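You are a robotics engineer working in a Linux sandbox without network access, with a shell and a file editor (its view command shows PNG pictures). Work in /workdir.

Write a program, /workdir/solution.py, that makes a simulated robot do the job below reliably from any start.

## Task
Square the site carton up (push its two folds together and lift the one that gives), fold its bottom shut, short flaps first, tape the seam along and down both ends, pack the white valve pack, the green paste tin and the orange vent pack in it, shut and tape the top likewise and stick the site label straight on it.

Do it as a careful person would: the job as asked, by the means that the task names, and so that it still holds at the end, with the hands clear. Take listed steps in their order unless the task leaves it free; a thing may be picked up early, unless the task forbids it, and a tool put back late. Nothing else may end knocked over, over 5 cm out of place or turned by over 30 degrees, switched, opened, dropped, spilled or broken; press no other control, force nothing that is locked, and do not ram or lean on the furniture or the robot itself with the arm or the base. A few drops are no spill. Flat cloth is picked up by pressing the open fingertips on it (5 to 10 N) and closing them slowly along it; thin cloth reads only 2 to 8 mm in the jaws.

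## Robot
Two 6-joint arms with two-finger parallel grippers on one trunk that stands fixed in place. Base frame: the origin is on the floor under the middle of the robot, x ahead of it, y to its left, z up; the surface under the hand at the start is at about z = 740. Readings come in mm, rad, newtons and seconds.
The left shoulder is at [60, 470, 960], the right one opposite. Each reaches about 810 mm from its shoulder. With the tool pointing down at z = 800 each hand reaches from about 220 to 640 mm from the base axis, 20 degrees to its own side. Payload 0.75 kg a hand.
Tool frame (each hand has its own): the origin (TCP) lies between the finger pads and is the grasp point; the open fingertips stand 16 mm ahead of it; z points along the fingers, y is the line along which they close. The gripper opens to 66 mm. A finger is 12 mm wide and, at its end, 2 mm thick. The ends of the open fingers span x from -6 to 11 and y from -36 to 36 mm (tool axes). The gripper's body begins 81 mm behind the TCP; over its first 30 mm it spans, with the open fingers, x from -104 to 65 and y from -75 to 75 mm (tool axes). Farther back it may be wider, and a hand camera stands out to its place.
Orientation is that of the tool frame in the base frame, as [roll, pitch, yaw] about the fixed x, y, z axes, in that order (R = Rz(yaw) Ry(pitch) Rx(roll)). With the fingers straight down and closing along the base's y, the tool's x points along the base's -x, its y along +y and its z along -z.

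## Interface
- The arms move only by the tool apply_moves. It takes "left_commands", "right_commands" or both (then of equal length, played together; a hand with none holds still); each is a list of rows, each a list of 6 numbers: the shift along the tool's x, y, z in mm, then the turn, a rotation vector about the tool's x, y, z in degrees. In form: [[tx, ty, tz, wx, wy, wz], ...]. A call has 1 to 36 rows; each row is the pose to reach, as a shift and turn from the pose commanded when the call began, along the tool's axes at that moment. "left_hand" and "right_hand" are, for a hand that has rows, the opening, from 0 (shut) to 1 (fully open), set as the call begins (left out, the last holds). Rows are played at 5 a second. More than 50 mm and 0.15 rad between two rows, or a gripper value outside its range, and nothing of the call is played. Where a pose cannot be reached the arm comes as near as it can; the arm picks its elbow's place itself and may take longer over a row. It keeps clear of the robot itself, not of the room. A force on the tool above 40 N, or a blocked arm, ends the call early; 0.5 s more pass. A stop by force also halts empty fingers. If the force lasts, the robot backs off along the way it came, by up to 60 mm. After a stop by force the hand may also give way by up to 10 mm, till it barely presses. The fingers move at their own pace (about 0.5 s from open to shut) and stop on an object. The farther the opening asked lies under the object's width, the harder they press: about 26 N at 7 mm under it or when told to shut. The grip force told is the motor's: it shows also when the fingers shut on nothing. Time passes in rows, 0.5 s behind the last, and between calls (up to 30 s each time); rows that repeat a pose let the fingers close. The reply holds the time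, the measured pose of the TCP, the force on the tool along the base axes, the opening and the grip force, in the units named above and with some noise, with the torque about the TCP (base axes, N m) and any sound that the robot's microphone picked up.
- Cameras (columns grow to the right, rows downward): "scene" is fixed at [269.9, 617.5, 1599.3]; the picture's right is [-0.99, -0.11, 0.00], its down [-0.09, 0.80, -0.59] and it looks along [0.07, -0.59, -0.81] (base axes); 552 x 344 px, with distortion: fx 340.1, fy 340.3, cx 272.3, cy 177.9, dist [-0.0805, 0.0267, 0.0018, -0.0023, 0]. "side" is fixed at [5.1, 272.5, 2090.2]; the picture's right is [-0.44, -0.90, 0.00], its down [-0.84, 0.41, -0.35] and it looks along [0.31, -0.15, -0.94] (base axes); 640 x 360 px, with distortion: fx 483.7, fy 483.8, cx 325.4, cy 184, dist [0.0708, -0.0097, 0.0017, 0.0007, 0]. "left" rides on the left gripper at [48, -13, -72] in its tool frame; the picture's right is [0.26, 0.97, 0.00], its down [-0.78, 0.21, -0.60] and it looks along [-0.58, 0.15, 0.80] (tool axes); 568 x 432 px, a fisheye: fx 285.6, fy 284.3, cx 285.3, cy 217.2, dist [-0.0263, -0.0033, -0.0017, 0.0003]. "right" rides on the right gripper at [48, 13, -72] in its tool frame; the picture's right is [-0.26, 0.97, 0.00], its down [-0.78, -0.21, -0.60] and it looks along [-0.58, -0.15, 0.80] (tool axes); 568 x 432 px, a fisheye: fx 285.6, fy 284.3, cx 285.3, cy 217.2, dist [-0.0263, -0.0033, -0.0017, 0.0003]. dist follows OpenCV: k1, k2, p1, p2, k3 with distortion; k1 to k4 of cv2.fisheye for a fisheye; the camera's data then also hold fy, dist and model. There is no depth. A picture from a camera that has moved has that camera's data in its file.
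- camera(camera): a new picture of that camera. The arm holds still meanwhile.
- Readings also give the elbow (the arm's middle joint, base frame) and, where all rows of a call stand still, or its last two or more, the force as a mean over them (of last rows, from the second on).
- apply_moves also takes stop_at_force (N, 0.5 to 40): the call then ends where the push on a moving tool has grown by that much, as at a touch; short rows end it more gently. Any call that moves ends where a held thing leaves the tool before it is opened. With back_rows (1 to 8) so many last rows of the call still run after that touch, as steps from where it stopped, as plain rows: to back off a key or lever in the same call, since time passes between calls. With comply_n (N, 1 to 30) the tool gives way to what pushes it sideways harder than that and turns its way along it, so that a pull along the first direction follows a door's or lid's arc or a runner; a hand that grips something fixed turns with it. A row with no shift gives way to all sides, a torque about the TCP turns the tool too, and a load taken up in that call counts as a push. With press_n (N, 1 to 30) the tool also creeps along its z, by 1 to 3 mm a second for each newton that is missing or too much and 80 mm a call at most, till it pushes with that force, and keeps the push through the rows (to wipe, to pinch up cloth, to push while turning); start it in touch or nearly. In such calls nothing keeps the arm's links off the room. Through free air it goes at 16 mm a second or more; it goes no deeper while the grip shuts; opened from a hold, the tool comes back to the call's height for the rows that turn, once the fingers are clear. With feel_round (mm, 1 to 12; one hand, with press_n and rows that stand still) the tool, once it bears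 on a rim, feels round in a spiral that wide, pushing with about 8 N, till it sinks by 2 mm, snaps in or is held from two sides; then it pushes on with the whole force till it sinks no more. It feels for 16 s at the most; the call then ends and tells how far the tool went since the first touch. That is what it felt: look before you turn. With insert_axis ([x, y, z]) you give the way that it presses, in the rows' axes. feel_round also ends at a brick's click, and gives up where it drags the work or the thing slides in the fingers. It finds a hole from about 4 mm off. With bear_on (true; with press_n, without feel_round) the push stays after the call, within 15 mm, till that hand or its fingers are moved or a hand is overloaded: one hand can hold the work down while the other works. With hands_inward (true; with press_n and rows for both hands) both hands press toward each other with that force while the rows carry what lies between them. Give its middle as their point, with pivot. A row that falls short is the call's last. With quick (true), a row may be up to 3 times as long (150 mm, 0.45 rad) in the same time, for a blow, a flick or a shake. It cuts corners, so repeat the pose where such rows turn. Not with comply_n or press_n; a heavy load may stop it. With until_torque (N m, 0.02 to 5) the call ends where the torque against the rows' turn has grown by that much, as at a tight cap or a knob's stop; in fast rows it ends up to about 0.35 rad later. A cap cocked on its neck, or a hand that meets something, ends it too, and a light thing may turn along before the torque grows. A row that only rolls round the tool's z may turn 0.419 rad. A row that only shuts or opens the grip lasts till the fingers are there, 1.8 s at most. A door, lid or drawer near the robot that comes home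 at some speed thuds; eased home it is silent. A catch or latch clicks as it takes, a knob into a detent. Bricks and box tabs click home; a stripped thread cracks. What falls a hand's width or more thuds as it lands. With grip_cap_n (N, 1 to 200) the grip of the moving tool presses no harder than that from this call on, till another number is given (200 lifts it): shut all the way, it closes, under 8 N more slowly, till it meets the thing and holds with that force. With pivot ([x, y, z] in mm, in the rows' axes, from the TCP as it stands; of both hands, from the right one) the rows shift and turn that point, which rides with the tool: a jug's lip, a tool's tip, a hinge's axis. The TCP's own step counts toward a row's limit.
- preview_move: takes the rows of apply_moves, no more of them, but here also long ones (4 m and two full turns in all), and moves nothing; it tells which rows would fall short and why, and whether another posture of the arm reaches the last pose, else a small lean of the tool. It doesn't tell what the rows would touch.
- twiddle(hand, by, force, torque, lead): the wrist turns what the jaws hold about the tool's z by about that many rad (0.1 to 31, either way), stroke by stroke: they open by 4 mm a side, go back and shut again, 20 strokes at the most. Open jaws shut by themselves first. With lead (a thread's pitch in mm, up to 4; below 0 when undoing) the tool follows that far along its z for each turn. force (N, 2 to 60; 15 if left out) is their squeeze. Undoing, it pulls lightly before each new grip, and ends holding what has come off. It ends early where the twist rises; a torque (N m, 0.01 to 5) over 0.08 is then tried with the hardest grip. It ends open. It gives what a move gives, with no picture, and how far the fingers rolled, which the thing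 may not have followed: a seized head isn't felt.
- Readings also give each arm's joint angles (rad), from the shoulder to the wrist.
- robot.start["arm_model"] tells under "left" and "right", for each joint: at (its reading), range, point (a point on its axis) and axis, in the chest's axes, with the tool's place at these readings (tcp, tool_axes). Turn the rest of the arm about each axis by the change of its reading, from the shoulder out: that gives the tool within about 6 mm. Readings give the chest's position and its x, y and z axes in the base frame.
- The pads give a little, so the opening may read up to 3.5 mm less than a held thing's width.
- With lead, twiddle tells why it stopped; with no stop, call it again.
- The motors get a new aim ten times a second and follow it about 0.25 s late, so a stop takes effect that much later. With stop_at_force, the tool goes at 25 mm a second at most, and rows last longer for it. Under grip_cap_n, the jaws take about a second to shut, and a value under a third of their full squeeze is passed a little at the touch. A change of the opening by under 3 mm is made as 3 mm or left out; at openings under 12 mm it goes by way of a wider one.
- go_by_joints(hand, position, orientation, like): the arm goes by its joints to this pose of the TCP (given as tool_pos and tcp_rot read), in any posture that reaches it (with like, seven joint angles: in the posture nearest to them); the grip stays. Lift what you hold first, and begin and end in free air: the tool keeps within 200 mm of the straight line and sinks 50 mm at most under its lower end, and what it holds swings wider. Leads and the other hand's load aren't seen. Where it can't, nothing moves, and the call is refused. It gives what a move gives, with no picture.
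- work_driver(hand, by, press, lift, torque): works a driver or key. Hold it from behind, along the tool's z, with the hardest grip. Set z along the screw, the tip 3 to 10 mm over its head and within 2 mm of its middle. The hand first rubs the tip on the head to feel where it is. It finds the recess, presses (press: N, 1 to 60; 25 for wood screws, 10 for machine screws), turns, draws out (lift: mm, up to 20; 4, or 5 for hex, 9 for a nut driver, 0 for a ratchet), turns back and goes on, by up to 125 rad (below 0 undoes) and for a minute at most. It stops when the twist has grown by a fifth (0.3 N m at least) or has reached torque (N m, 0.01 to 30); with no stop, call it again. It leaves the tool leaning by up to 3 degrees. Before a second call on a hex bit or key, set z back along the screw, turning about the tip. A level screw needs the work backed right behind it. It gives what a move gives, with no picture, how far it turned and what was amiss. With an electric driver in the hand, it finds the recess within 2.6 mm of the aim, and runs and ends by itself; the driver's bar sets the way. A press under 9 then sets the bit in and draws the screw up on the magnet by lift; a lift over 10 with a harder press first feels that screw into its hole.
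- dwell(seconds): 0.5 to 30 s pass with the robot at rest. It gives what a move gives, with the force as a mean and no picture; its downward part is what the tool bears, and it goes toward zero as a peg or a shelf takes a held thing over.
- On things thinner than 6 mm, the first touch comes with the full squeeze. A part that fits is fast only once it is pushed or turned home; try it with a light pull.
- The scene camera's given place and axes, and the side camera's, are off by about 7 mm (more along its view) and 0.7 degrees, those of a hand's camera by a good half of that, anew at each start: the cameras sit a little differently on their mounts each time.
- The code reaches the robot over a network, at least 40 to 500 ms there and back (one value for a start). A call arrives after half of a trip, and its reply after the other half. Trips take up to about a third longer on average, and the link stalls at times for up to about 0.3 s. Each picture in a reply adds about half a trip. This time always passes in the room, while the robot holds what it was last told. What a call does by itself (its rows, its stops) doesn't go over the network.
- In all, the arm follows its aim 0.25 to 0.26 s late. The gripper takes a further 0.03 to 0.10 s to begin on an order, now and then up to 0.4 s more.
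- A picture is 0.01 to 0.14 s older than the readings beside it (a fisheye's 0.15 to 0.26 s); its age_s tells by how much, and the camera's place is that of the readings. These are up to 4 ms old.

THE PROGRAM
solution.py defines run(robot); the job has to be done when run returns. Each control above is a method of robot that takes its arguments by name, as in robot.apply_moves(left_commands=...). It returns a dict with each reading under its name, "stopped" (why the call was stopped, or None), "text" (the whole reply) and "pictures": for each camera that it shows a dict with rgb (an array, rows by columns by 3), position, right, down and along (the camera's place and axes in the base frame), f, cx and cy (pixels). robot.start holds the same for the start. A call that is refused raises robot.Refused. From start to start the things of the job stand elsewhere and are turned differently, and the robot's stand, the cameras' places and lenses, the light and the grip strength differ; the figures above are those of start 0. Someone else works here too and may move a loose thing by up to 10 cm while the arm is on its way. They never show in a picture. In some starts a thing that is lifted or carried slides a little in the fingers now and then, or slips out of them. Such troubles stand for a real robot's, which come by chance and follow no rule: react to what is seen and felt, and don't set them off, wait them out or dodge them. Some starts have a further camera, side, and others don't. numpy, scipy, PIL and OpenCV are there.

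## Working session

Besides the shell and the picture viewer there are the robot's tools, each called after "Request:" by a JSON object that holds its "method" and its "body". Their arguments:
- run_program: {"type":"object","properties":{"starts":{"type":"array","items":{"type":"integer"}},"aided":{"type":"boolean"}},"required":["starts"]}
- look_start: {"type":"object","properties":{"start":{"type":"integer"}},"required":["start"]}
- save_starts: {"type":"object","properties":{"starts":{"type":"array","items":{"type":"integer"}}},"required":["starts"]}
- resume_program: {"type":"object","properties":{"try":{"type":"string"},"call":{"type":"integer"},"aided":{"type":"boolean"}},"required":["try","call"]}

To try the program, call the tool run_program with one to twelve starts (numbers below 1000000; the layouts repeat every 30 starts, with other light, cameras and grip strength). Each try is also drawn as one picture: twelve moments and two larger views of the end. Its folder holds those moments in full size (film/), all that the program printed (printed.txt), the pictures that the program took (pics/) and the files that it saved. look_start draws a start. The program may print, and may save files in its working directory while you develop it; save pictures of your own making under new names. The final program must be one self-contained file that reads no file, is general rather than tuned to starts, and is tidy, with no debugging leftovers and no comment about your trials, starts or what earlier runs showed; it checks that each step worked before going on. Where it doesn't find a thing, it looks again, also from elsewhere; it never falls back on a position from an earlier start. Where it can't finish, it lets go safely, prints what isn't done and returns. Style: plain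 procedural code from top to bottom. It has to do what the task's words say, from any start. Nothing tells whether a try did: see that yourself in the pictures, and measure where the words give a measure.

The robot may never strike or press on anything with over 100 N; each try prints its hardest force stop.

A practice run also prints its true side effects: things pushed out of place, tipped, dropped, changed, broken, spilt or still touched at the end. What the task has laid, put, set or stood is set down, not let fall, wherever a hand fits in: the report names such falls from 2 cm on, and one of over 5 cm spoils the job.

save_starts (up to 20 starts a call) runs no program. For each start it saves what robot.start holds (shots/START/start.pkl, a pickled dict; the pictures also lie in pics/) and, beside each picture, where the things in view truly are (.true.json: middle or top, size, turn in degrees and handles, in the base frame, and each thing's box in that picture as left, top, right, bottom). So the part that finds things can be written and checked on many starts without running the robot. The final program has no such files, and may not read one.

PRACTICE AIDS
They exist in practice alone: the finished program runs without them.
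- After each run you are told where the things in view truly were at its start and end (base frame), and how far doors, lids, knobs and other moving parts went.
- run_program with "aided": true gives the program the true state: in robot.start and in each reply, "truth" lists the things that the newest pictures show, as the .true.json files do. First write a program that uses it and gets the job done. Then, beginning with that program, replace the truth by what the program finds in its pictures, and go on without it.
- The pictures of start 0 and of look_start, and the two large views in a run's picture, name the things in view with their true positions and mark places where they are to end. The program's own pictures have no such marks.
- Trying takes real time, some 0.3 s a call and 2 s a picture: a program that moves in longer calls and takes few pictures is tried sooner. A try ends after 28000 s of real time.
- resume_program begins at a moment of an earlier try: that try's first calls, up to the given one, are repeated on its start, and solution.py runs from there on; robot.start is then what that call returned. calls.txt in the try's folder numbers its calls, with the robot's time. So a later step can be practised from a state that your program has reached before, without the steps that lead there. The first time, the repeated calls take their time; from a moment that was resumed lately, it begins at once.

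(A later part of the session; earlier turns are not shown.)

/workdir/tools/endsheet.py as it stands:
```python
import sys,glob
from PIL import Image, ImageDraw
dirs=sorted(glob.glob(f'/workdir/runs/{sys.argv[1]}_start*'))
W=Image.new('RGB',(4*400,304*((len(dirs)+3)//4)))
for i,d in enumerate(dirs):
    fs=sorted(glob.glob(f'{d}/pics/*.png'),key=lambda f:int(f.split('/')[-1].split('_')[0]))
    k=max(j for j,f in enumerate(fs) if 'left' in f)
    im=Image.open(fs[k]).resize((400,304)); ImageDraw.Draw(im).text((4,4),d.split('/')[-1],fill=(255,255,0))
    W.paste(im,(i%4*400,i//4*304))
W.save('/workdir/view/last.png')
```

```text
truly, at the end (base frame, mm): site carton middle [476.0, -102.0, 792.0], turned -34.0 degrees; white valve pack middle [388.0, -118.0, 766.0], turned -121.0 degrees; site carton inside top [434.0, -165.0, 748.0], turned -34.0 degrees; green paste tin middle [506.0, -176.0, 765.0], turned 150.0 degrees; orange vent pack middle [447.0, -144.0, 759.0], turned -120.0 degrees; site label middle [453.0, -138.0, 845.0], turned -123.0 degrees; blue tape gun middle [503.0, -560.0, 769.0], turned 17.0 degrees; site carton back top flap middle [412.0, -198.0, 843.0], turned to 90.2 degrees (shut 90.0, open 0.0); site carton back wall middle [391.0, -230.0, 792.0], turned to 90.2 degrees (shut 90.0, open 0.0); site carton right top flap middle [495.0, -207.0, 839.0], turned to 90.0 degrees (shut 90.0, open 0.0)
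truly, parts that move: site carton left bottom flap turns from 90 (shut) to 0 (open) degrees: 0 at the start, -0.3 to 133.3 on the way, 89.7 at the end; site carton front bottom flap turns from 90 (shut) to 0 (open) degrees: 0 at the start, -7.4 to 90.3 on the way, 90 at the end; site carton left wall turns from 90 (shut) to 0 (open) degrees: 2 at the start, 2 to 135 on the way, 89.8 at the end; site carton left top flap turns from 90 (shut) to 0 (open) degrees: 0 at the start, 0 to 128.5 on the way, 89.9 at the end; site carton back bottom flap turns from 90 (shut) to 0 (open) degrees: 0 at the start, -0.9 to 90.3 on the way, 90 at the end; site carton front top flap turns from 90 (shut) to 0 (open) degrees: 0 at the start, -0.2 to 90.3 on the way, 90.3 at the end; site carton back wall turns from 90 (shut) to 0 (open) degrees: 178 at the start, 45 to 178 on the way, 90.2 at the end; site carton right bottom flap turns from 90 (shut) to 0 (open) degrees: -0 at the start, -0 to 131.8 on the way, 89.7 at the end
Tape: 227 mm along the seam, and down the ends 50 mm and 50 mm
Mishap: the valve pack is no longer where it was
Tape: 227 mm along the seam, and down the ends 50 mm and 50 mm
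Label: 0.4 degrees askew
The carton is packed, taped and labelled.

start 162: the program ran to its end; ended at 1794 s after 887 calls; force stops 0; side effects: none; picture: runs/119_start162/film.png
truly, at the start (base frame, mm): site carton middle [474.0, -157.0, 742.0], turned -65.0 degrees; white valve pack middle [567.0, 278.0, 759.0], turned -44.0 degrees; site carton inside top [433.0, -175.0, 818.0], turned -65.0 degrees; green paste tin middle [476.0, 76.0, 758.0], turned -139.0 degrees; orange vent pack middle [399.0, 293.0, 756.0], turned -46.0 degrees; site label middle [595.0, 100.0, 815.0], turned -110.0 degrees; site carton left bottom flap middle [382.0, -160.0, 748.0], turned to 0.0 degrees (shut 90.0, open 0.0); site carton front bottom flap middle [393.0, -194.0, 742.0], turned to 0.0 degrees (shut 90.0, open 0.0); site carton left wall middle [459.0, -125.0, 748.0], turned to 2.0 degrees (shut 90.0, open 0.0); site carton left top flap middle [536.0, -89.0, 748.0], turned to 0.0 degrees (shut 90.0, open 0.0); label feeder middle [619.0, 92.0, 777.0], turned -110.0 degrees; site carton back bottom flap middle [455.0, -330.0, 751.0], turned to 0.0 degrees (shut 90.0, open 0.0); site carton front top flap middle [554.0, -119.0, 742.0], turned to 0.0 degrees (shut 90.0, open 0.0)
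truly, at the end (base frame, mm): site carton middle [465.0, -89.0, 792.0], turned -40.0 degrees; white valve pack middle [372.0, -94.0, 766.0], turned -130.0 degrees; site carton inside top [416.0, -148.0, 748.0], turned -40.0 degrees; green paste tin middle [483.0, -165.0, 765.0], turned -133.0 degrees; orange vent pack middle [429.0, -125.0, 759.0], turned -129.0 degrees; site label middle [433.0, -118.0, 845.0], turned -130.0 degrees; blue tape gun middle [527.0, -492.0, 769.0], turned 1.0 degrees; site carton back top flap middle [387.0, -175.0, 843.0], turned to 90.2 degrees (shut 90.0, open 0.0); site carton right top flap middle [471.0, -193.0, 839.0], turned to 90.0 degrees (shut 90.0, open 0.0); site carton back wall middle [363.0, -204.0, 792.0], turned to 88.5 degrees (shut 90.0, open 0.0)
truly, parts that move: site carton left bottom flap turns from 90 (shut) to 0 (open) degrees: 0 at the start, 0 to 139 on the way, 89.7 at the end; site carton front bottom flap turns from 90 (shut) to 0 (open) degrees: 0 at the start, -7.3 to 90.3 on the way, 90 at the end; site carton left wall turns from 90 (shut) to 0 (open) degrees: 2 at the start, 2 to 134.3 on the way, 91.5 at the end; site carton left top flap turns from 90 (shut) to 0 (open) degrees: 0 at the start, -0.7 to 127.4 on the way, 90 at the end; site carton back bottom flap turns from 90 (shut) to 0 (open) degrees: 0 at the start, -0.5 to 90.3 on the way, 90 at the end; site carton front top flap turns from 90 (shut) to 0 (open) degrees: 0 at the start, -0.2 to 90.3 on the way, 90.3 at the end; site carton back wall turns from 90 (shut) to 0 (open) degrees: 178 at the start, 45.7 to 178 on the way, 88.5 at the end; site carton back top flap turns from 90 (shut) to 0 (open) degrees: 0 at the start, -1.1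 to 90.3 on the way, 90.2 at the end
Tape: 227 mm along the seam, and down the ends 50 mm and 50 mm
Mishap: something is in the right hand's way
Tape: 227 mm along the seam, and down the ends 50 mm and 50 mm
Label: -0.3 degrees askew
The carton is packed, taped and labelled.

start 163: the program ran to its end; ended at 1772 s after 842 calls; force stops 0; side effects: none; picture: runs/119_start163/film.png
truly, at the start (base frame, mm): site carton middle [500.0, -203.0, 742.0], turned -62.0 degrees; white valve pack middle [391.0, -10.0, 759.0], turned -180.0 degrees; site carton inside top [460.0, -224.0, 818.0], turned -62.0 degrees; green paste tin middle [395.0, 219.0, 758.0], turned 18.0 degrees; orange vent pack middle [404.0, 119.0, 756.0], turned -120.0 degrees; site label middle [505.0, 40.0, 815.0], turned -104.0 degrees; site carton back bottom flap middle [491.0, -377.0, 751.0], turned to 0.0 degrees (shut 90.0, open 0.0); site carton front bottom flap middle [421.0, -244.0, 742.0], turned to 0.0 degrees (shut 90.0, open 0.0); site carton left bottom flap middle [408.0, -212.0, 748.0], turned to 0.0 degrees (shut 90.0, open 0.0); site carton right bottom flap middle [511.0, -406.0, 744.0], turned to -0.0 degrees (shut 90.0, open 0.0); site carton back wall middle [570.0, -335.0, 751.0], turned to 178.0 degrees (shut 90.0, open 0.0); site carton left wall middle [483.0, -172.0, 748.0], turned to 2.0 degrees (shut 90.0, open 0.0); label feeder middle [530.0, 34.0, 777.0], turned -104.0 degrees; site carton back top flap middle [648.0, -294.0, 751.0], turned to 0.0 degrees (shut 90.0, open 0.0); site carton front top flap middle [578.0, -161.0, 742.0], turned to 0.0 degrees (shut 90.0, open 0.0); site carton left top flap middle [558.0, -132.0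, 748.0], turned to 0.0 degrees (shut 90.0, open 0.0)
truly, at the end (base frame, mm): site carton middle [473.0, -102.0, 792.0], turned -42.0 degrees; white valve pack middle [383.0, -106.0, 766.0], turned 51.0 degrees; site carton inside top [422.0, -159.0, 748.0], turned -42.0 degrees; green paste tin middle [494.0, -180.0, 765.0], turned 42.0 degrees; orange vent pack middle [439.0, -139.0, 759.0], turned -131.0 degrees; site label middle [442.0, -132.0, 845.0], turned -132.0 degrees; blue tape gun middle [574.0, -595.0, 769.0], turned 32.0 degrees; site carton back top flap middle [396.0, -188.0, 843.0], turned to 90.1 degrees (shut 90.0, open 0.0); site carton right top flap middle [477.0, -208.0, 839.0], turned to 89.9 degrees (shut 90.0, open 0.0); site carton back wall middle [370.0, -216.0, 792.0], turned to 89.6 degrees (shut 90.0, open 0.0)
truly, parts that move: site carton back bottom flap turns from 90 (shut) to 0 (open) degrees: 0 at the start, -0.3 to 90.3 on the way, 90 at the end; site carton front bottom flap turns from 90 (shut) to 0 (open) degrees: 0 at the start, -4.8 to 90.3 on the way, 90 at the end; site carton left bottom flap turns from 90 (shut) to 0 (open) degrees: 0 at the start, -0.7 to 136.5 on the way, 89.7 at the end; site carton right bottom flap turns from 90 (shut) to 0 (open) degrees: -0 at the start, -0 to 136.7 on the way, 89.7 at the end; site carton back wall turns from 90 (shut) to 0 (open) degrees: 178 at the start, 45 to 178 on the way, 89.6 at the end; site carton left wall turns from 90 (shut) to 0 (open) degrees: 2 at the start, 2 to 135 on the way, 90.4 at the end; site carton back top flap turns from 90 (shut) to 0 (open) degrees: 0 at the start, -1.7 to 90.3 on the way, 90.1 at the end; site carton front top flap turns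 from 90 (shut) to 0 (open) degrees: 0 at the start, -2 to 90.3 on the way, 90.2 at the end
Tape: 227 mm along the seam, and down the ends 50 mm and 50 mm
Tape: 227 mm along the seam, and down the ends 50 mm and 50 mm
Label: -0.5 degrees askew
The carton is packed, taped and labelled.
```

```bash
cd /workdir; python3 tools/endsheet.py 119; cat src/i_goods.py
```

```text
# ---------------------------------------------------------------- handling the goods and the gun

BENCH_LENGTH = 1300.0
SQUEEZE = {"valve pack": 16, "paste tin": 10, "vent pack": 10}  # N


def on_bench(balls, inset):
    from_front, from_left = balls[:, 0] - S["edge"], S["left edge"] - balls[:, 1]
    return min(from_front.min(), from_left.min(), BENCH_LENGTH - from_left.max()) > inset


def good_balls(name, T):
    return outline(shape(name, T)[:1], 20)


def spread_for(name):
    return min(66, size_of(name)[1] + 17)


def rate_grip(hand, name, T, grip):
    """How well a hand takes a good that stands at T."""
    return margin(hand, [backed(T @ grip, 60), T @ grip, shifted(T @ grip, 30 * Z)], ("bench", name), spread_for(name))


def grips_for(name, T, tightest=3):
    """The hands and grips that can take a good at T; awkward ones only if no plain one has room."""
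    slide, rated = {"valve pack": 22, "paste tin": 6, "vent pack": 9}[name], []
    for depth, roll, along in product((15, 11), (0, 10, -10), (0, slide, -slide)):
        for lean, hand, heading in product((0, 24, 12, 36, 48), (L, R), headings(name)):
            grip = good_grip(name, heading, lean, along, roll, depth)
            rated.append((rate_grip(hand, name, T, grip) - abs(roll) / 3 + (depth - 15) / 2, hand, grip))
        if sum(rating > 12 for rating, hand, _ in rated if hand == L) > 3:
            break
    least = max(min(12, max(rating for rating, hand, _ in rated if hand == L) - 4), tightest)
    return sum(([(hand, grip) for rating, h, grip in rated if h == hand and rating > least][:12] for hand in SIDE), [])


def take_good(hand, name, grip):
    """Pick a good up, where it has just been seen. Returns the tool's pose in its frame."""
    travel(other(hand), PARKED)
    travel(hand, backed(S["at"][name] @ grip, 60), width=spread_for(name))
    if not still_there(name, hand):
        raise Trouble(f"the {name} is no longer where it was")
    T = S["at"][name] @ grip
    follow({hand: [backed(T, 25), T]}, 50)
    settle(hand, T, 3)
    if np.abs(set_grip(hand, 0, 8, grip_cap_n=SQUEEZE[name]) + 1 - np.array(size_of(name)[1:])).min() > 5:
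        raise Trouble(f"the {name} was not caught squarely")
    taken = inv(S["at"][name]) @ tool(hand)
    taken = taken @ pose((inv(taken) @ grip)[1, 3] * Y)
    del S["room"][name]
    carry(hand, good_balls(name, inv(taken)), 1.0)
    S["in hand"] = (hand, name, taken)
    follow({hand: [shifted(T, 30 * Z)]}, 50)
    return taken


def check_hold():
    hand, name, _ = S["in hand"]
    if opening(hand) < 12:
        raise Trouble(f"the {name} has slipped out of the fingers")


def release():
    """Open the hand that holds a thing, which is then where the hand has brought it."""
    hand, name, taken = S.pop("in hand")
    T = tool(hand) @ inv(taken)
    set_grip(hand, 54 if name == "tape gun" else spread_for(name), grip_cap_n=200)
    carry(hand)
    note(name, placed(*T[:2, 3], yaw_of(T)))


def set_down(place):
    """Lower the thing in the hand onto the bench, and lift the hand off."""
    hand, _, taken = S["in hand"]
    T = place @ taken
    check_hold()
    follow({hand: [shifted(T, 8 * Z)]}, 50)
    if (tool(hand) - T)[2, 3] < 14:
        follow({hand: [shifted(T, -1 * Z)]}, 20, push={hand: -1.5 * Z})
    release()
    follow({hand: [shifted(T, 65 * Z)]}, 70)
    set_grip(hand, 66, 1)


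def set_back():
    """Return the good in the hand to where it stood; on an arc, so that it lies flat even if it has swung down."""
    hand, name, taken = S["in hand"]
    T = S["at"][name] @ taken
    behind = unit((S["at"][name][:3, 3] - at(T, TIP)) * [1, 1, 0])
    way = [shifted(T, back * behind + rise * Z) for back, rise in ((66, 70), (66, 42), (40, 39), (18, 31), (0, 18))]
    if margin(hand, way, ("bench",)) < 0:
        way = [shifted(T, 70 * Z), way[-1]]
    travel(hand, way[0], speed=130)
    follow({hand: way[1:]}, 40)
    set_down(S["at"][name])


def move_good(name, suits, tightest=3):
    """Take a good to the nearest free place that suits. False if no hand can do so at present."""
    T, things = S["at"][name], room(("bench", "stand", name))
    grips = grips_for(name, T, tightest)
    spots = sorted(product(np.arange(S["edge"] + 40, 620, 20), range(-120, 560, 20)),
                   key=lambda p: np.hypot(*(p - T[:2, 3])))
    for (x, y), spin in product(spots, (0, 25, -25, 50, -50, 75, -75, 100, -100, 125, -125)) if grips else ():
        place = placed(x, y, yaw_of(T) + spin)
        balls = good_balls(name, place)
        if on_bench(balls, 10) and distance(balls, things) > 30 and suits(place):
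            rating, (hand, grip) = choose(lambda hand, grip: rate_grip(hand, name, place, grip), grips, 10)
            if rating >= 10:
                travel(hand, shifted(place @ take_good(hand, name, grip), 30 * Z), speed=130)
                set_down(place)
                return True
    return False


def plan_shove(name, point, way, by):
    """A hand and its poses to push a thing some mm along a way with shut fingers, from a point on its side on."""
    def poses(heading, lean, spin):
        start = tip_at(point - 24 * way, turn(heading * Z) @ axes([sind(lean), 0, -cosd(lean)], x=-X) @ turn(spin * Z))
        return [backed(start, 70), start, shifted(start, (by + 18) * way), shifted(start, by * way)]

    def rate(hand, *option):
        return worst((lambda: margin(hand, poses(*option)[:2], ("bench",), 0),
                      lambda: margin(hand, poses(*option)[1:], ("bench", name), 0)))

    rating, (hand, *option) = choose(rate, product(SIDE, range(-90, 91, 30), (20, 35, 48), (0, 90, -90)), 7)
    return rating, hand, poses(*option)


def shove(name, hand, poses):
    travel(hand, poses[0], then=poses, width=0)
    settle(hand, poses[0])
    follow({hand: poses[1:]}, 30)
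    note(name, shifted(S["at"][name], (poses[-1] - poses[1])[:3, 3]))
    withdraw(hand, 70, 40)
    set_grip(hand, 66, 1)


def shove_good(name):
    """Push a good that stands too tight to be gripped out into the open. False if that cannot be done."""
    T, things = S["at"][name], room(("bench", "stand", name))
    keep = min(4, distance(good_balls(name, T), things) - 3)
    for by, side in product((30, 55, 80, 110), range(0, 360, 30 if is_round(name) else 90)):
        way = T[:3, :3] @ turn(side * Z) @ X
        places = [shifted(T, d * way) for d in np.linspace(0, by, 7)]
        swept = np.vstack([good_balls(name, place) for place in places])
        if on_bench(swept, 0) and distance(swept, things) > keep:
            rating, *plan = plan_shove(name, T[:3, 3] - size_of(name)[side // 90 % 2] / 2 * way + 12 * Z, way, by)
            if rating > 2 and any(rate_grip(hand, name, places[-1], grip) > 10
                                  for hand, grip in grips_for(name, places[-1])):
                shove(name, *plan)
                return True
    return False


def make_room(zones):
    """Move the goods and the gun out of some blocks. Returns the goods that have to stay in them."""
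    def clear(name, T, by):
        return distance(good_balls(name, T), zones) > by

    for _ in range(9):
        blocking = [name for name in GOODS if not clear(name, S["at"][name], 0)]
        for name in blocking:
            see(name)
            if clear(name, S["at"][name], 0) or move_good(name, lambda T: clear(name, T, 15)):
                break
        else:
            if not any(shove_good(name) for name in blocking if not grips_for(name, S["at"][name])):
                break
    G = S["at"]["tape gun"]
    if distance(moved(G, GUN_BALLS), zones) < 0 or rate_gun(G, GUN_GRIP) < 10:
        take_gun()
        places = product(np.arange(S["edge"] + 130, 600, 25), range(-720, -440, 25), (15, 25, 5))
        places = sorted(places, key=lambda p: np.hypot(*(p[:2] - G[:2, 3])) + abs(p[2] - 15))
        lay_gun([placed(*p) for p in places], lambda T: min(distance(moved(T, GUN_BALLS), zones) + 5, rate_gun(T, GUN_GRIP)))
    return set(blocking)


def rate_gun(G, grip):
    return margin(R, [shifted(G @ grip, rise * Z) for rise in (0, 70)], ("bench", "tape gun"), 54)


def askew(skew):
    G = S["at"]["tape gun"]
    return turned(G, at(G, GUN_GRIP[:3, 3]), skew * Z)


def plan_gun():
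    return choose(lambda slant, skew: rate_gun(askew(skew), gun_grip(slant)), product((45, 39, 33), (0, 5, -5, 9, -9)), 8)


def by_the_tail(G, sense, lean, stride, unlean):
    """The hand's way from the end of the lying gun's handle up to where the gun hangs, a stride nearer to its nose."""
    foot = placed(*at(G, [-115, -18, 29])[:2], yaw_of(G))
    arc = [(share * stride, z, lean) for share, z in ((0, 23), (0, 110), (0, 193), (0.37, 240), (0.82, 272), (1, 325))]
    return [foot @ pose([x, 0, z], axes([sind(a), 0, -cosd(a)], y=sense * np.sign(G[2, 2]) * Y))
            for x, z, a in arc + [(stride, 325, lean - unlean)]]


def dangling(A, B, laps):
    """The hand's way between two poses with the gun hanging from it: the line of its jaws stays level."""
    spin = wrap(yaw_of(B @ spun(90 * Z)) - yaw_of(A @ spun(90 * Z))) + 360 * laps
    poses = [between(A, turned(B, B[:3, 3], -spin * Z), t) for t in np.linspace(0, 1, 9)]
    return [turned(T, T[:3, 3], spin * k / 8 * Z) for k, T in enumerate(poses)]


def plan_trailing(G):
    """A hand and its ways to lift the gun by the tail, carry it and trail it down, if possible where it can be taken."""
    things, skip = room(("bench", "stand", "tape gun")), ("bench", "tape gun")

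    def ways(hand, T, sense, strides, unlean):
        options = [by_the_tail(T, sense, *manner, unlean) for manner in product((0, 15, -15, 30, -30, 42, -42), strides)]
        return [way for way in options if margin(hand, way, skip, 54) > 3][:4]

    ups = {(hand, sense): ways(hand, G, sense, (150, 60, 220), 0) for hand, sense in product((R, L), (1, -1))}
    spots = sorted(product(np.arange(S["edge"] + 130, 620, 50), range(-660, -330, 60)),
                   key=lambda p: np.hypot(*(p - S["gun rest"][:2, 3])))
    handy = [T for T in around(S["gun rest"])[:12:2] + [placed(*p, yaw) for yaw in (15, 45, 70) for p in spots]
             if rate_gun(T, GUN_GRIP) > 12]
    halfway = [placed(*p, yaw_of(G) + spin) for spin in (90, -90, 180) for p in spots]
    for place, (hand, sense) in product(handy + halfway + [placed(x, -60, 15) for x in (560, 480)], ups):
        if ups[hand, sense] and on_bench(moved(place, GUN_BALLS[7:]), 10) and distance(moved(place, GUN_BALLS), things) > 15:
            for down, up, laps in product(ways(hand, place, sense, (150,), 25), ups[hand, sense], (0, 1, -1)):
                across = dangling(up[-1], down[-1], laps)
                hanging = np.vstack([moved(pose(T[:3, 3]), lattice([0], [0], [-130, -240], 65)) for T in across])
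                if margin(hand, across, skip, 54) > 3 and distance(hanging, things) > 0:
                    return hand, up, across, down[::-1], place
    return None


def trail_gun(hand, up, across, down, place):
    """Lift a gun that lies badly by the end of its handle, so that it swings down, and trail it onto its proper face."""
    travel(hand, shifted(up[0], 70 * Z), then=up + down, width=54)
    follow({hand: up[:1]}, 50)
    settle(hand, up[0])
    if abs(set_grip(hand, 0, 8, grip_cap_n=10) - 22) > 4:
        raise Trouble("the tape gun's handle was missed")
    carry(hand, np.zeros((0, 4)), 4.0)
    follow({hand: up[1:]}, 60)
    follow({hand: across[1:]}, 80)
    set_grip(hand, 0, 8, grip_cap_n=200)  # held firmly, the gun leans with the hand, and does not come down on end
    follow({hand: down[1:]}, 50)
    set_grip(hand, 54, grip_cap_n=200)
    carry(hand)
    note("tape gun", place)
    withdraw(hand, 0, 70)


def draw_gun(G):
    """Press on the top of the gun's roll and draw it into the open; a gun that stands on edge is tipped over by that."""
    lies, things = abs(G[2, 2]) > 0.5, room(("bench", "stand", "tape gun", "leaflet"))
    top = at(G, [34, 8, 29]) + (25 if lies else 55) * Z
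    inward = unit(([S["edge"] + 180, -480, 0] - top) * [1, 1, 0])
    if lies:
        pulls = [by * turn(aside * Z) @ inward for by in (140, 90, 50) for aside in (0, 30, -30, 60, -60)]
    else:
        pulls = sorted((75 * G[:3, 2], -75 * G[:3, 2]), key=lambda pull: -pull @ inward)

    def poses(pull, hand, tilt):
        way = unit((top - SHOULDER[hand][:3, 3]) * [1, 1, 0])
        T = tip_at(top + 8 * unit(pull) + 5 * sind(tilt) * Z, axes(way * sind(tilt) - Z * cosd(tilt), x=-way))
        return [shifted(T, 40 * Z), T, shifted(T, pull / 2), shifted(T, pull)]

    def rate(pull, hand, tilt):
        balls = moved(shifted(G, pull), GUN_BALLS)
        return worst((lambda: distance(balls, things) if on_bench(balls[7:], 0) else -99,
                      lambda: margin(hand, poses(pull, hand, tilt), ("bench", "tape gun"), 24)))

    rating, (pull, hand, tilt) = choose(rate, product(pulls, (R, L), (20, 35, 48)), 10)
    if rating < 0:
        raise Trouble("the tape gun lies where it cannot be taken")
    above, on, *drawn = poses(pull, hand, tilt)
    travel(hand, above, then=drawn, width=24)
    follow({hand: [on]}, 40, push={hand: 0 * Z})
    bear({hand: -8 * Z})
    follow({hand: drawn[:1]}, 40, push={hand: -8 * Z})
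    follow({hand: drawn[1:]}, 40, push={hand: -8 * Z})
    ease_off(hand, 50)


def recover_gun():
    """Find the gun where it has fallen, and lay it so that it is out of the way and can be taken as before."""
    for needed in (8, 8, 8, 4, 0, 0, -4):
        G = search("tape gun")
        if G[2, 2] > 0.5 and plan_gun()[0] >= needed:
            S["fallen"].remove("tape gun")
            if np.hypot(*(G - S["gun rest"])[:2, 3]) > 60:
                take_gun()
                lay_gun(around(S["gun rest"]))
            return
        plan = abs(G[2, 2]) > 0.5 and plan_trailing(G)
        if plan:
            trail_gun(*plan)
        else:
            draw_gun(G)
    raise Trouble("the tape gun could not be laid right")


def take_gun():
    """Pick the gun up by its handle; where the wrist needs it, the hand comes askew and the jaws turn the gun."""
    upturned = see("tape gun", (R,))[2, 2] < 0.5
    rating, (slant, skew) = plan_gun()
    if upturned or rating < -8:
        S["fallen"].add("tape gun")
        raise Trouble("the tape gun cannot be gripped as it lies")
    travel(R, shifted(askew(skew) @ gun_grip(slant), 70 * Z), width=54)
    if not still_there("tape gun", R):
        raise Trouble("the tape gun is no longer where it was")
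    T = askew(skew) @ gun_grip(slant)
    follow({R: [shifted(T, 35 * Z), T]}, 50)
    settle(R, T, 1)
    if abs(set_grip(R, 0, 5, grip_cap_n=200) - 22) > 4:
        raise Trouble("the tape gun's handle was missed")
    del S["room"]["tape gun"]
    S["gun slant"], views = slant, [look(R)]
    S["gun parallax"] = fit(lambda p: shape("tape gun", tool(R) @ pose(p) @ inv(gun_grip(slant))),
                            [0, 0, 0], [5, 5, 5], views, (), 20, 8)[0]
    hold_gun(gun_grip(51))
    follow({R: [shifted(T, 70 * Z)]}, 40)


def hold_gun(taken):
    S["in hand"] = (R, "tape gun", taken)
    carry(R, moved(inv(taken), GUN_BALLS), 4.0, at(inv(taken), [15, -5, 29]), at(inv(taken), ROLLER))


def see_held_gun():
    """Find how the gun lies in the jaws, which it turns in under its own weight.

    False if it has slid too far to work with."""
    check_hold()
    taken, views = S["in hand"][2], [look(R)]

    def varied(p):
        return shifted(turned(taken, taken[:3, 3], p[3:]), p[:3])

    def best(guesses, spread):
        tries = [fit(lambda p: shape("tape gun", tool(R) @ pose(S["gun parallax"]) @ inv(varied(p))),
                     [along, 0, out, 0, droop, 0], spread, views, (), 20, 8) for along, out, droop in guesses]
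        return max(tries, key=lambda t: t[1] - 0.002 * np.linalg.norm(t[0]))[:2]

    near = best(((0, 0, 0), (0, 0, 8), (0, 0, -8), (-12, 0, -8), (12, 0, 0)), [4, 0.5, 1.5, 1.5, 6, 0.7])
    far = best(product((-24, -8, 8), (0, 14), (-25, -10, 5, 20)), [8, 0.5, 6, 1.5, 8, 0.7])
    numbers, share = far if far[1] > max(near[1] + 0.12, 0.48) else near
    if share > 0.4:
        hold_gun(varied(numbers))
    off = gap(gun_grip(51), S["in hand"][2])
    return abs(off[2]) < 8 and abs(off[4]) < 14


def rate_rest(T):
    """How well the gun can lie at a place and be taken from there."""
    balls = moved(T, GUN_BALLS)
    return worst((lambda: 99 if on_bench(balls[7:], 25) and on_bench(balls, -25) else -99,
                  lambda: distance(balls, room(("bench", "stand", "tape gun"))),
                  lambda: rate_gun(T, gun_grip(S["gun slant"]))))


def lay_gun(places, suits=lambda T: 99):
    """Lay the gun down at the first of some places that has room and suits."""
    _, (place,) = choose(lambda T: worst((lambda: rate_rest(T), lambda: suits(T))), [(T,) for T in places], 18)
    travel(R, shifted(place @ gun_grip(S["gun slant"]), 70 * Z), speed=120)
    see_held_gun()
    S["gun rest"] = place
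    S["in hand"] = (R, "tape gun", pose(S["in hand"][2][:3, 3], gun_grip(S["gun slant"])[:3, :3]))
    set_down(place)


def around(T):
    """Places close to one, the closest first."""
    options = sorted(product((0, 14, -14, 24), (0, -14, 14), (0, 6, -6, 12, -12)),
                     key=lambda d: np.hypot(*d[:2]) + 2 * abs(d[2]))
    return [placed(T[0, 3] + dx, T[1, 3] + dy, yaw_of(T) + spin) for dx, dy, spin in options]
```

View /workdir/view/last.png

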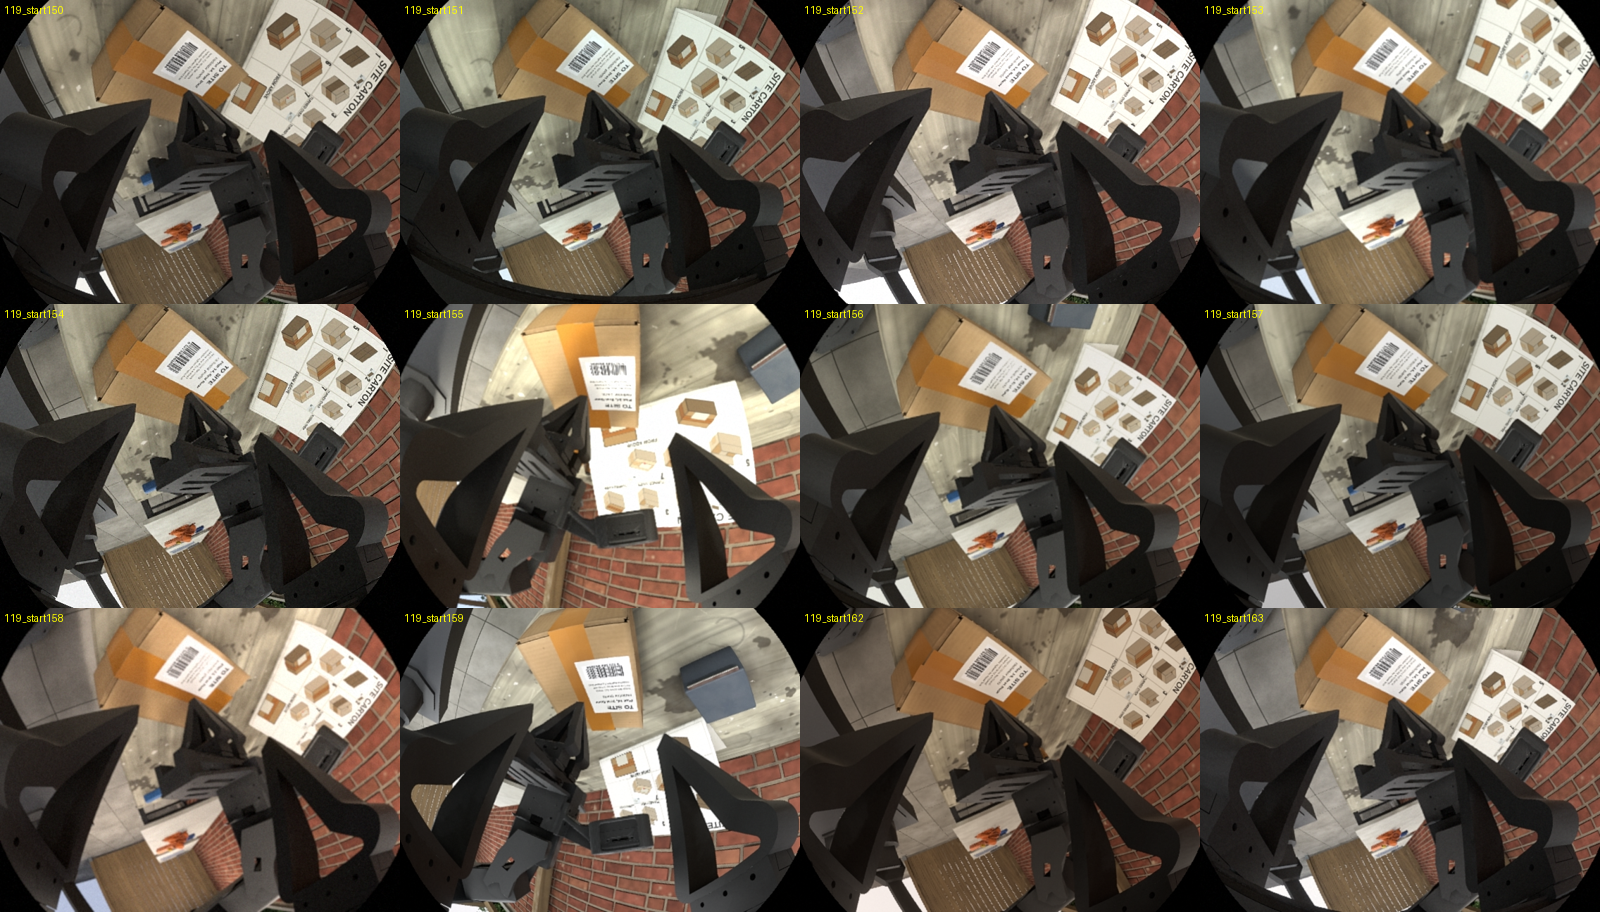

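Request:
{"method": "run_program", "body": {"starts": [164,165,166,169,177,179,600006,600013,600020,600021,600017,600009]}}

```text
start 164: the program ran to its end; ended at 1755 s after 836 calls; force stops 0; side effects: none; picture: runs/120_start164/film.png
truly, at the start (base frame, mm): site carton middle [454.0, -65.0, 742.0], turned -72.0 degrees; white valve pack middle [351.0, 137.0, 759.0], turned -166.0 degrees; site carton inside top [412.0, -78.0, 818.0], turned -72.0 degrees; green paste tin middle [653.0, 140.0, 758.0], turned -158.0 degrees; orange vent pack middle [383.0, 225.0, 756.0], turned -168.0 degrees; site label middle [515.0, 144.0, 815.0], turned -89.0 degrees; label feeder middle [541.0, 144.0, 777.0], turned -89.0 degrees; site carton left wall middle [444.0, -31.0, 748.0], turned to 2.0 degrees (shut 90.0, open 0.0); site carton left top flap middle [524.0, -5.0, 748.0], turned to 0.0 degrees (shut 90.0, open 0.0); site carton left bottom flap middle [363.0, -57.0, 748.0], turned to 0.0 degrees (shut 90.0, open 0.0); site carton front bottom flap middle [370.0, -92.0, 742.0], turned to 0.0 degrees (shut 90.0, open 0.0); site carton front top flap middle [539.0, -38.0, 742.0], turned to 0.0 degrees (shut 90.0, open 0.0); site carton back bottom flap middle [416.0, -235.0, 751.0], turned to 0.0 degrees (shut 90.0, open 0.0); site carton right bottom flap middle [430.0, -267.0, 744.0], turned to -0.0 degrees (shut 90.0, open 0.0); site carton back wall middle [500.0, -207.0, 751.0], turned to 178.0 degrees (shut 90.0, open 0.0); site carton right wall middle [511.0, -241.0, 744.0], turned to 2.0 degrees (shut 90.0, open 0.0)
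truly, at the end (base frame, mm): site carton middle [465.0, -102.0, 792.0], turned -43.0 degrees; white valve pack middle [375.0, -104.0, 766.0], turned -132.0 degrees; site carton inside top [413.0, -158.0, 748.0], turned -43.0 degrees; green paste tin middle [486.0, -177.0, 765.0], turned -130.0 degrees; orange vent pack middle [429.0, -139.0, 759.0], turned -132.0 degrees; site label middle [433.0, -130.0, 845.0], turned -132.0 degrees; blue tape gun middle [498.0, -496.0, 769.0], turned -16.0 degrees; site carton back top flap middle [386.0, -186.0, 843.0], turned to 90.1 degrees (shut 90.0, open 0.0); site carton right top flap middle [467.0, -207.0, 839.0], turned to 90.0 degrees (shut 90.0, open 0.0); site carton back wall middle [360.0, -214.0, 792.0], turned to 89.6 degrees (shut 90.0, open 0.0)
truly, parts that move: site carton left wall turns from 90 (shut) to 0 (open) degrees: 2 at the start, 2 to 135 on the way, 90.4 at the end; site carton left top flap turns from 90 (shut) to 0 (open) degrees: 0 at the start, -0.2 to 127.5 on the way, 90 at the end; site carton left bottom flap turns from 90 (shut) to 0 (open) degrees: 0 at the start, 0 to 141.4 on the way, 89.7 at the end; site carton front bottom flap turns from 90 (shut) to 0 (open) degrees: 0 at the start, -7.4 to 90.3 on the way, 90 at the end; site carton front top flap turns from 90 (shut) to 0 (open) degrees: 0 at the start, -0.9 to 90.3 on the way, 90.3 at the end; site carton back bottom flap turns from 90 (shut) to 0 (open) degrees: 0 at the start, -0.6 to 90.3 on the way, 90 at the end; site carton right bottom flap turns from 90 (shut) to 0 (open) degrees: -0 at the start, -0 to 137.1 on the way, 89.7 at the end; site carton back wall turns from 90 (shut) to 0 (open) degrees: 178 at the start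, 45 to 178 on the way, 89.6 at the end
Tape: 227 mm along the seam, and down the ends 50 mm and 50 mm
Tape: 227 mm along the seam, and down the ends 50 mm and 50 mm
Label: 0.2 degrees askew
The carton is packed, taped and labelled.

start 165: the program ran to its end; ended at 1998 s after 907 calls; force stops 0; side effects: none; picture: runs/120_start165/film.png
truly, at the start (base frame, mm): site carton middle [480.0, -35.0, 742.0], turned -77.0 degrees; white valve pack middle [320.0, 238.0, 759.0], turned -82.0 degrees; site carton inside top [436.0, -46.0, 818.0], turned -77.0 degrees; green paste tin middle [463.0, 207.0, 758.0], turned -78.0 degrees; orange vent pack middle [469.0, 373.0, 756.0], turned -125.0 degrees; site label middle [567.0, 234.0, 815.0], turned -106.0 degrees; label feeder middle [592.0, 227.0, 777.0], turned -106.0 degrees; site carton left bottom flap middle [389.0, -21.0, 748.0], turned to 0.0 degrees (shut 90.0, open 0.0); site carton front bottom flap middle [393.0, -56.0, 742.0], turned to 0.0 degrees (shut 90.0, open 0.0); site carton left wall middle [472.0, -1.0, 748.0], turned to 2.0 degrees (shut 90.0, open 0.0); site carton back bottom flap middle [428.0, -202.0, 751.0], turned to 0.0 degrees (shut 90.0, open 0.0); site carton left top flap middle [554.0, 19.0, 748.0], turned to 0.0 degrees (shut 90.0, open 0.0); site carton right bottom flap middle [440.0, -235.0, 744.0], turned to -0.0 degrees (shut 90.0, open 0.0); site carton back wall middle [514.0, -181.0, 751.0], turned to 178.0 degrees (shut 90.0, open 0.0); site carton front top flap middle [566.0, -15.0, 742.0], turned to 0.0 degrees (shut 90.0, open 0.0); site carton right wall middle [522.0, -215.0, 744.0], turned to 2.0 degrees (shut 90.0, open 0.0)
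truly, at the end (base frame, mm): site carton middle [472.0, -103.0, 792.0], turned -42.0 degrees; white valve pack middle [382.0, -103.0, 766.0], turned -132.0 degrees; site carton inside top [421.0, -159.0, 748.0], turned -42.0 degrees; green paste tin middle [490.0, -178.0, 765.0], turned -61.0 degrees; orange vent pack middle [437.0, -139.0, 759.0], turned -132.0 degrees; site label middle [441.0, -134.0, 845.0], turned -132.0 degrees; blue tape gun middle [456.0, -473.0, 769.0], turned -11.0 degrees; site carton back top flap middle [393.0, -187.0, 843.0], turned to 90.1 degrees (shut 90.0, open 0.0); site carton right top flap middle [475.0, -208.0, 839.0], turned to 89.9 degrees (shut 90.0, open 0.0); site carton back wall middle [368.0, -215.0, 792.0], turned to 89.4 degrees (shut 90.0, open 0.0)
truly, parts that move: site carton left bottom flap turns from 90 (shut) to 0 (open) degrees: 0 at the start, 0 to 137.7 on the way, 89.7 at the end; site carton front bottom flap turns from 90 (shut) to 0 (open) degrees: 0 at the start, -5.9 to 90.3 on the way, 90 at the end; site carton left wall turns from 90 (shut) to 0 (open) degrees: 2 at the start, 2 to 135 on the way, 90.6 at the end; site carton back bottom flap turns from 90 (shut) to 0 (open) degrees: 0 at the start, -0.1 to 90.3 on the way, 90 at the end; site carton left top flap turns from 90 (shut) to 0 (open) degrees: 0 at the start, -0.3 to 129.1 on the way, 89.9 at the end; site carton right bottom flap turns from 90 (shut) to 0 (open) degrees: -0 at the start, -0 to 131.6 on the way, 89.7 at the end; site carton back wall turns from 90 (shut) to 0 (open) degrees: 178 at the start, 45 to 178 on the way, 89.4 at the end; site carton front top flap turns from 90 (shut) to 0 (open) degrees: 0 at the start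, -1.6 to 90.3 on the way, 90.3 at the end
Tape: 227 mm along the seam, and down the ends 50 mm and 50 mm
Mishap: the paste tin was not caught squarely
Tape: 227 mm along the seam, and down the ends 50 mm and 50 mm
Label: -0.2 degrees askew
The carton is packed, taped and labelled.

start 166: the program ran to its end; ended at 1937 s after 919 calls; force stops 0; side effects: none; picture: runs/120_start166/film.png
truly, at the start (base frame, mm): site carton middle [479.0, -193.0, 742.0], turned -130.0 degrees; white valve pack middle [326.0, 12.0, 759.0], turned 38.0 degrees; site carton inside top [445.0, -165.0, 818.0], turned -130.0 degrees; green paste tin middle [440.0, 244.0, 758.0], turned -98.0 degrees; orange vent pack middle [324.0, 177.0, 756.0], turned -76.0 degrees; site label middle [481.0, 121.0, 815.0], turned -105.0 degrees; site carton back bottom flap middle [315.0, -251.0, 751.0], turned to 0.0 degrees (shut 90.0, open 0.0); site carton back wall middle [383.0, -308.0, 751.0], turned to 178.0 degrees (shut 90.0, open 0.0); site carton front bottom flap middle [411.0, -136.0, 742.0], turned to 0.0 degrees (shut 90.0, open 0.0); site carton left bottom flap middle [436.0, -112.0, 748.0], turned to 0.0 degrees (shut 90.0, open 0.0); site carton left wall middle [502.0, -166.0, 748.0], turned to 2.0 degrees (shut 90.0, open 0.0); site carton back top flap middle [451.0, -365.0, 751.0], turned to 0.0 degrees (shut 90.0, open 0.0); site carton front top flap middle [547.0, -250.0, 742.0], turned to 0.0 degrees (shut 90.0, open 0.0); label feeder middle [506.0, 115.0, 777.0], turned -105.0 degrees; site carton left top flap middle [567.0, -220.0, 748.0], turned to 0.0 degrees (shut 90.0, open 0.0); blue tape gun middle [440.0, -549.0, 769.0],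 turned 3.0 degrees
truly, at the end (base frame, mm): site carton middle [474.0, -101.0, 792.0], turned -41.0 degrees; white valve pack middle [385.0, -108.0, 766.0], turned 51.0 degrees; site carton inside top [424.0, -160.0, 748.0], turned -41.0 degrees; green paste tin middle [493.0, -176.0, 765.0], turned -49.0 degrees; orange vent pack middle [440.0, -140.0, 759.0], turned -130.0 degrees; site label middle [445.0, -134.0, 845.0], turned -130.0 degrees; blue tape gun middle [441.0, -549.0, 769.0], turned 3.0 degrees; site carton back top flap middle [398.0, -188.0, 843.0], turned to 90.1 degrees (shut 90.0, open 0.0); site carton right top flap middle [480.0, -207.0, 839.0], turned to 89.9 degrees (shut 90.0, open 0.0); site carton back wall middle [373.0, -217.0, 792.0], turned to 89.7 degrees (shut 90.0, open 0.0)
truly, parts that move: site carton back bottom flap turns from 90 (shut) to 0 (open) degrees: 0 at the start, -0.3 to 90.3 on the way, 90 at the end; site carton back wall turns from 90 (shut) to 0 (open) degrees: 178 at the start, 45 to 178 on the way, 89.7 at the end; site carton front bottom flap turns from 90 (shut) to 0 (open) degrees: 0 at the start, -6.3 to 90.3 on the way, 90 at the end; site carton left bottom flap turns from 90 (shut) to 0 (open) degrees: 0 at the start, 0 to 140.5 on the way, 89.7 at the end; site carton left wall turns from 90 (shut) to 0 (open) degrees: 2 at the start, 2 to 135 on the way, 90.3 at the end; site carton back top flap turns from 90 (shut) to 0 (open) degrees: 0 at the start, -1.8 to 90.3 on the way, 90.1 at the end; site carton front top flap turns from 90 (shut) to 0 (open) degrees: 0 at the start, -0.1 to 90.3 on the way, 90.3 at the end; site carton left top flap turns from 90 (shut) to 0 (open) degrees: 0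 at the start, 0 to 127 on the way, 89.9 at the end
Mishap: the valve pack was not caught squarely
Tape: 227 mm along the seam, and down the ends 50 mm and 50 mm
Tape: 227 mm along the seam, and down the ends 50 mm and 50 mm
Label: 0.4 degrees askew
The carton is packed, taped and labelled.

start 169: the program ran to its end; ended at 1972 s after 925 calls; force stops 0; side effects: none; picture: runs/120_start169/film.png
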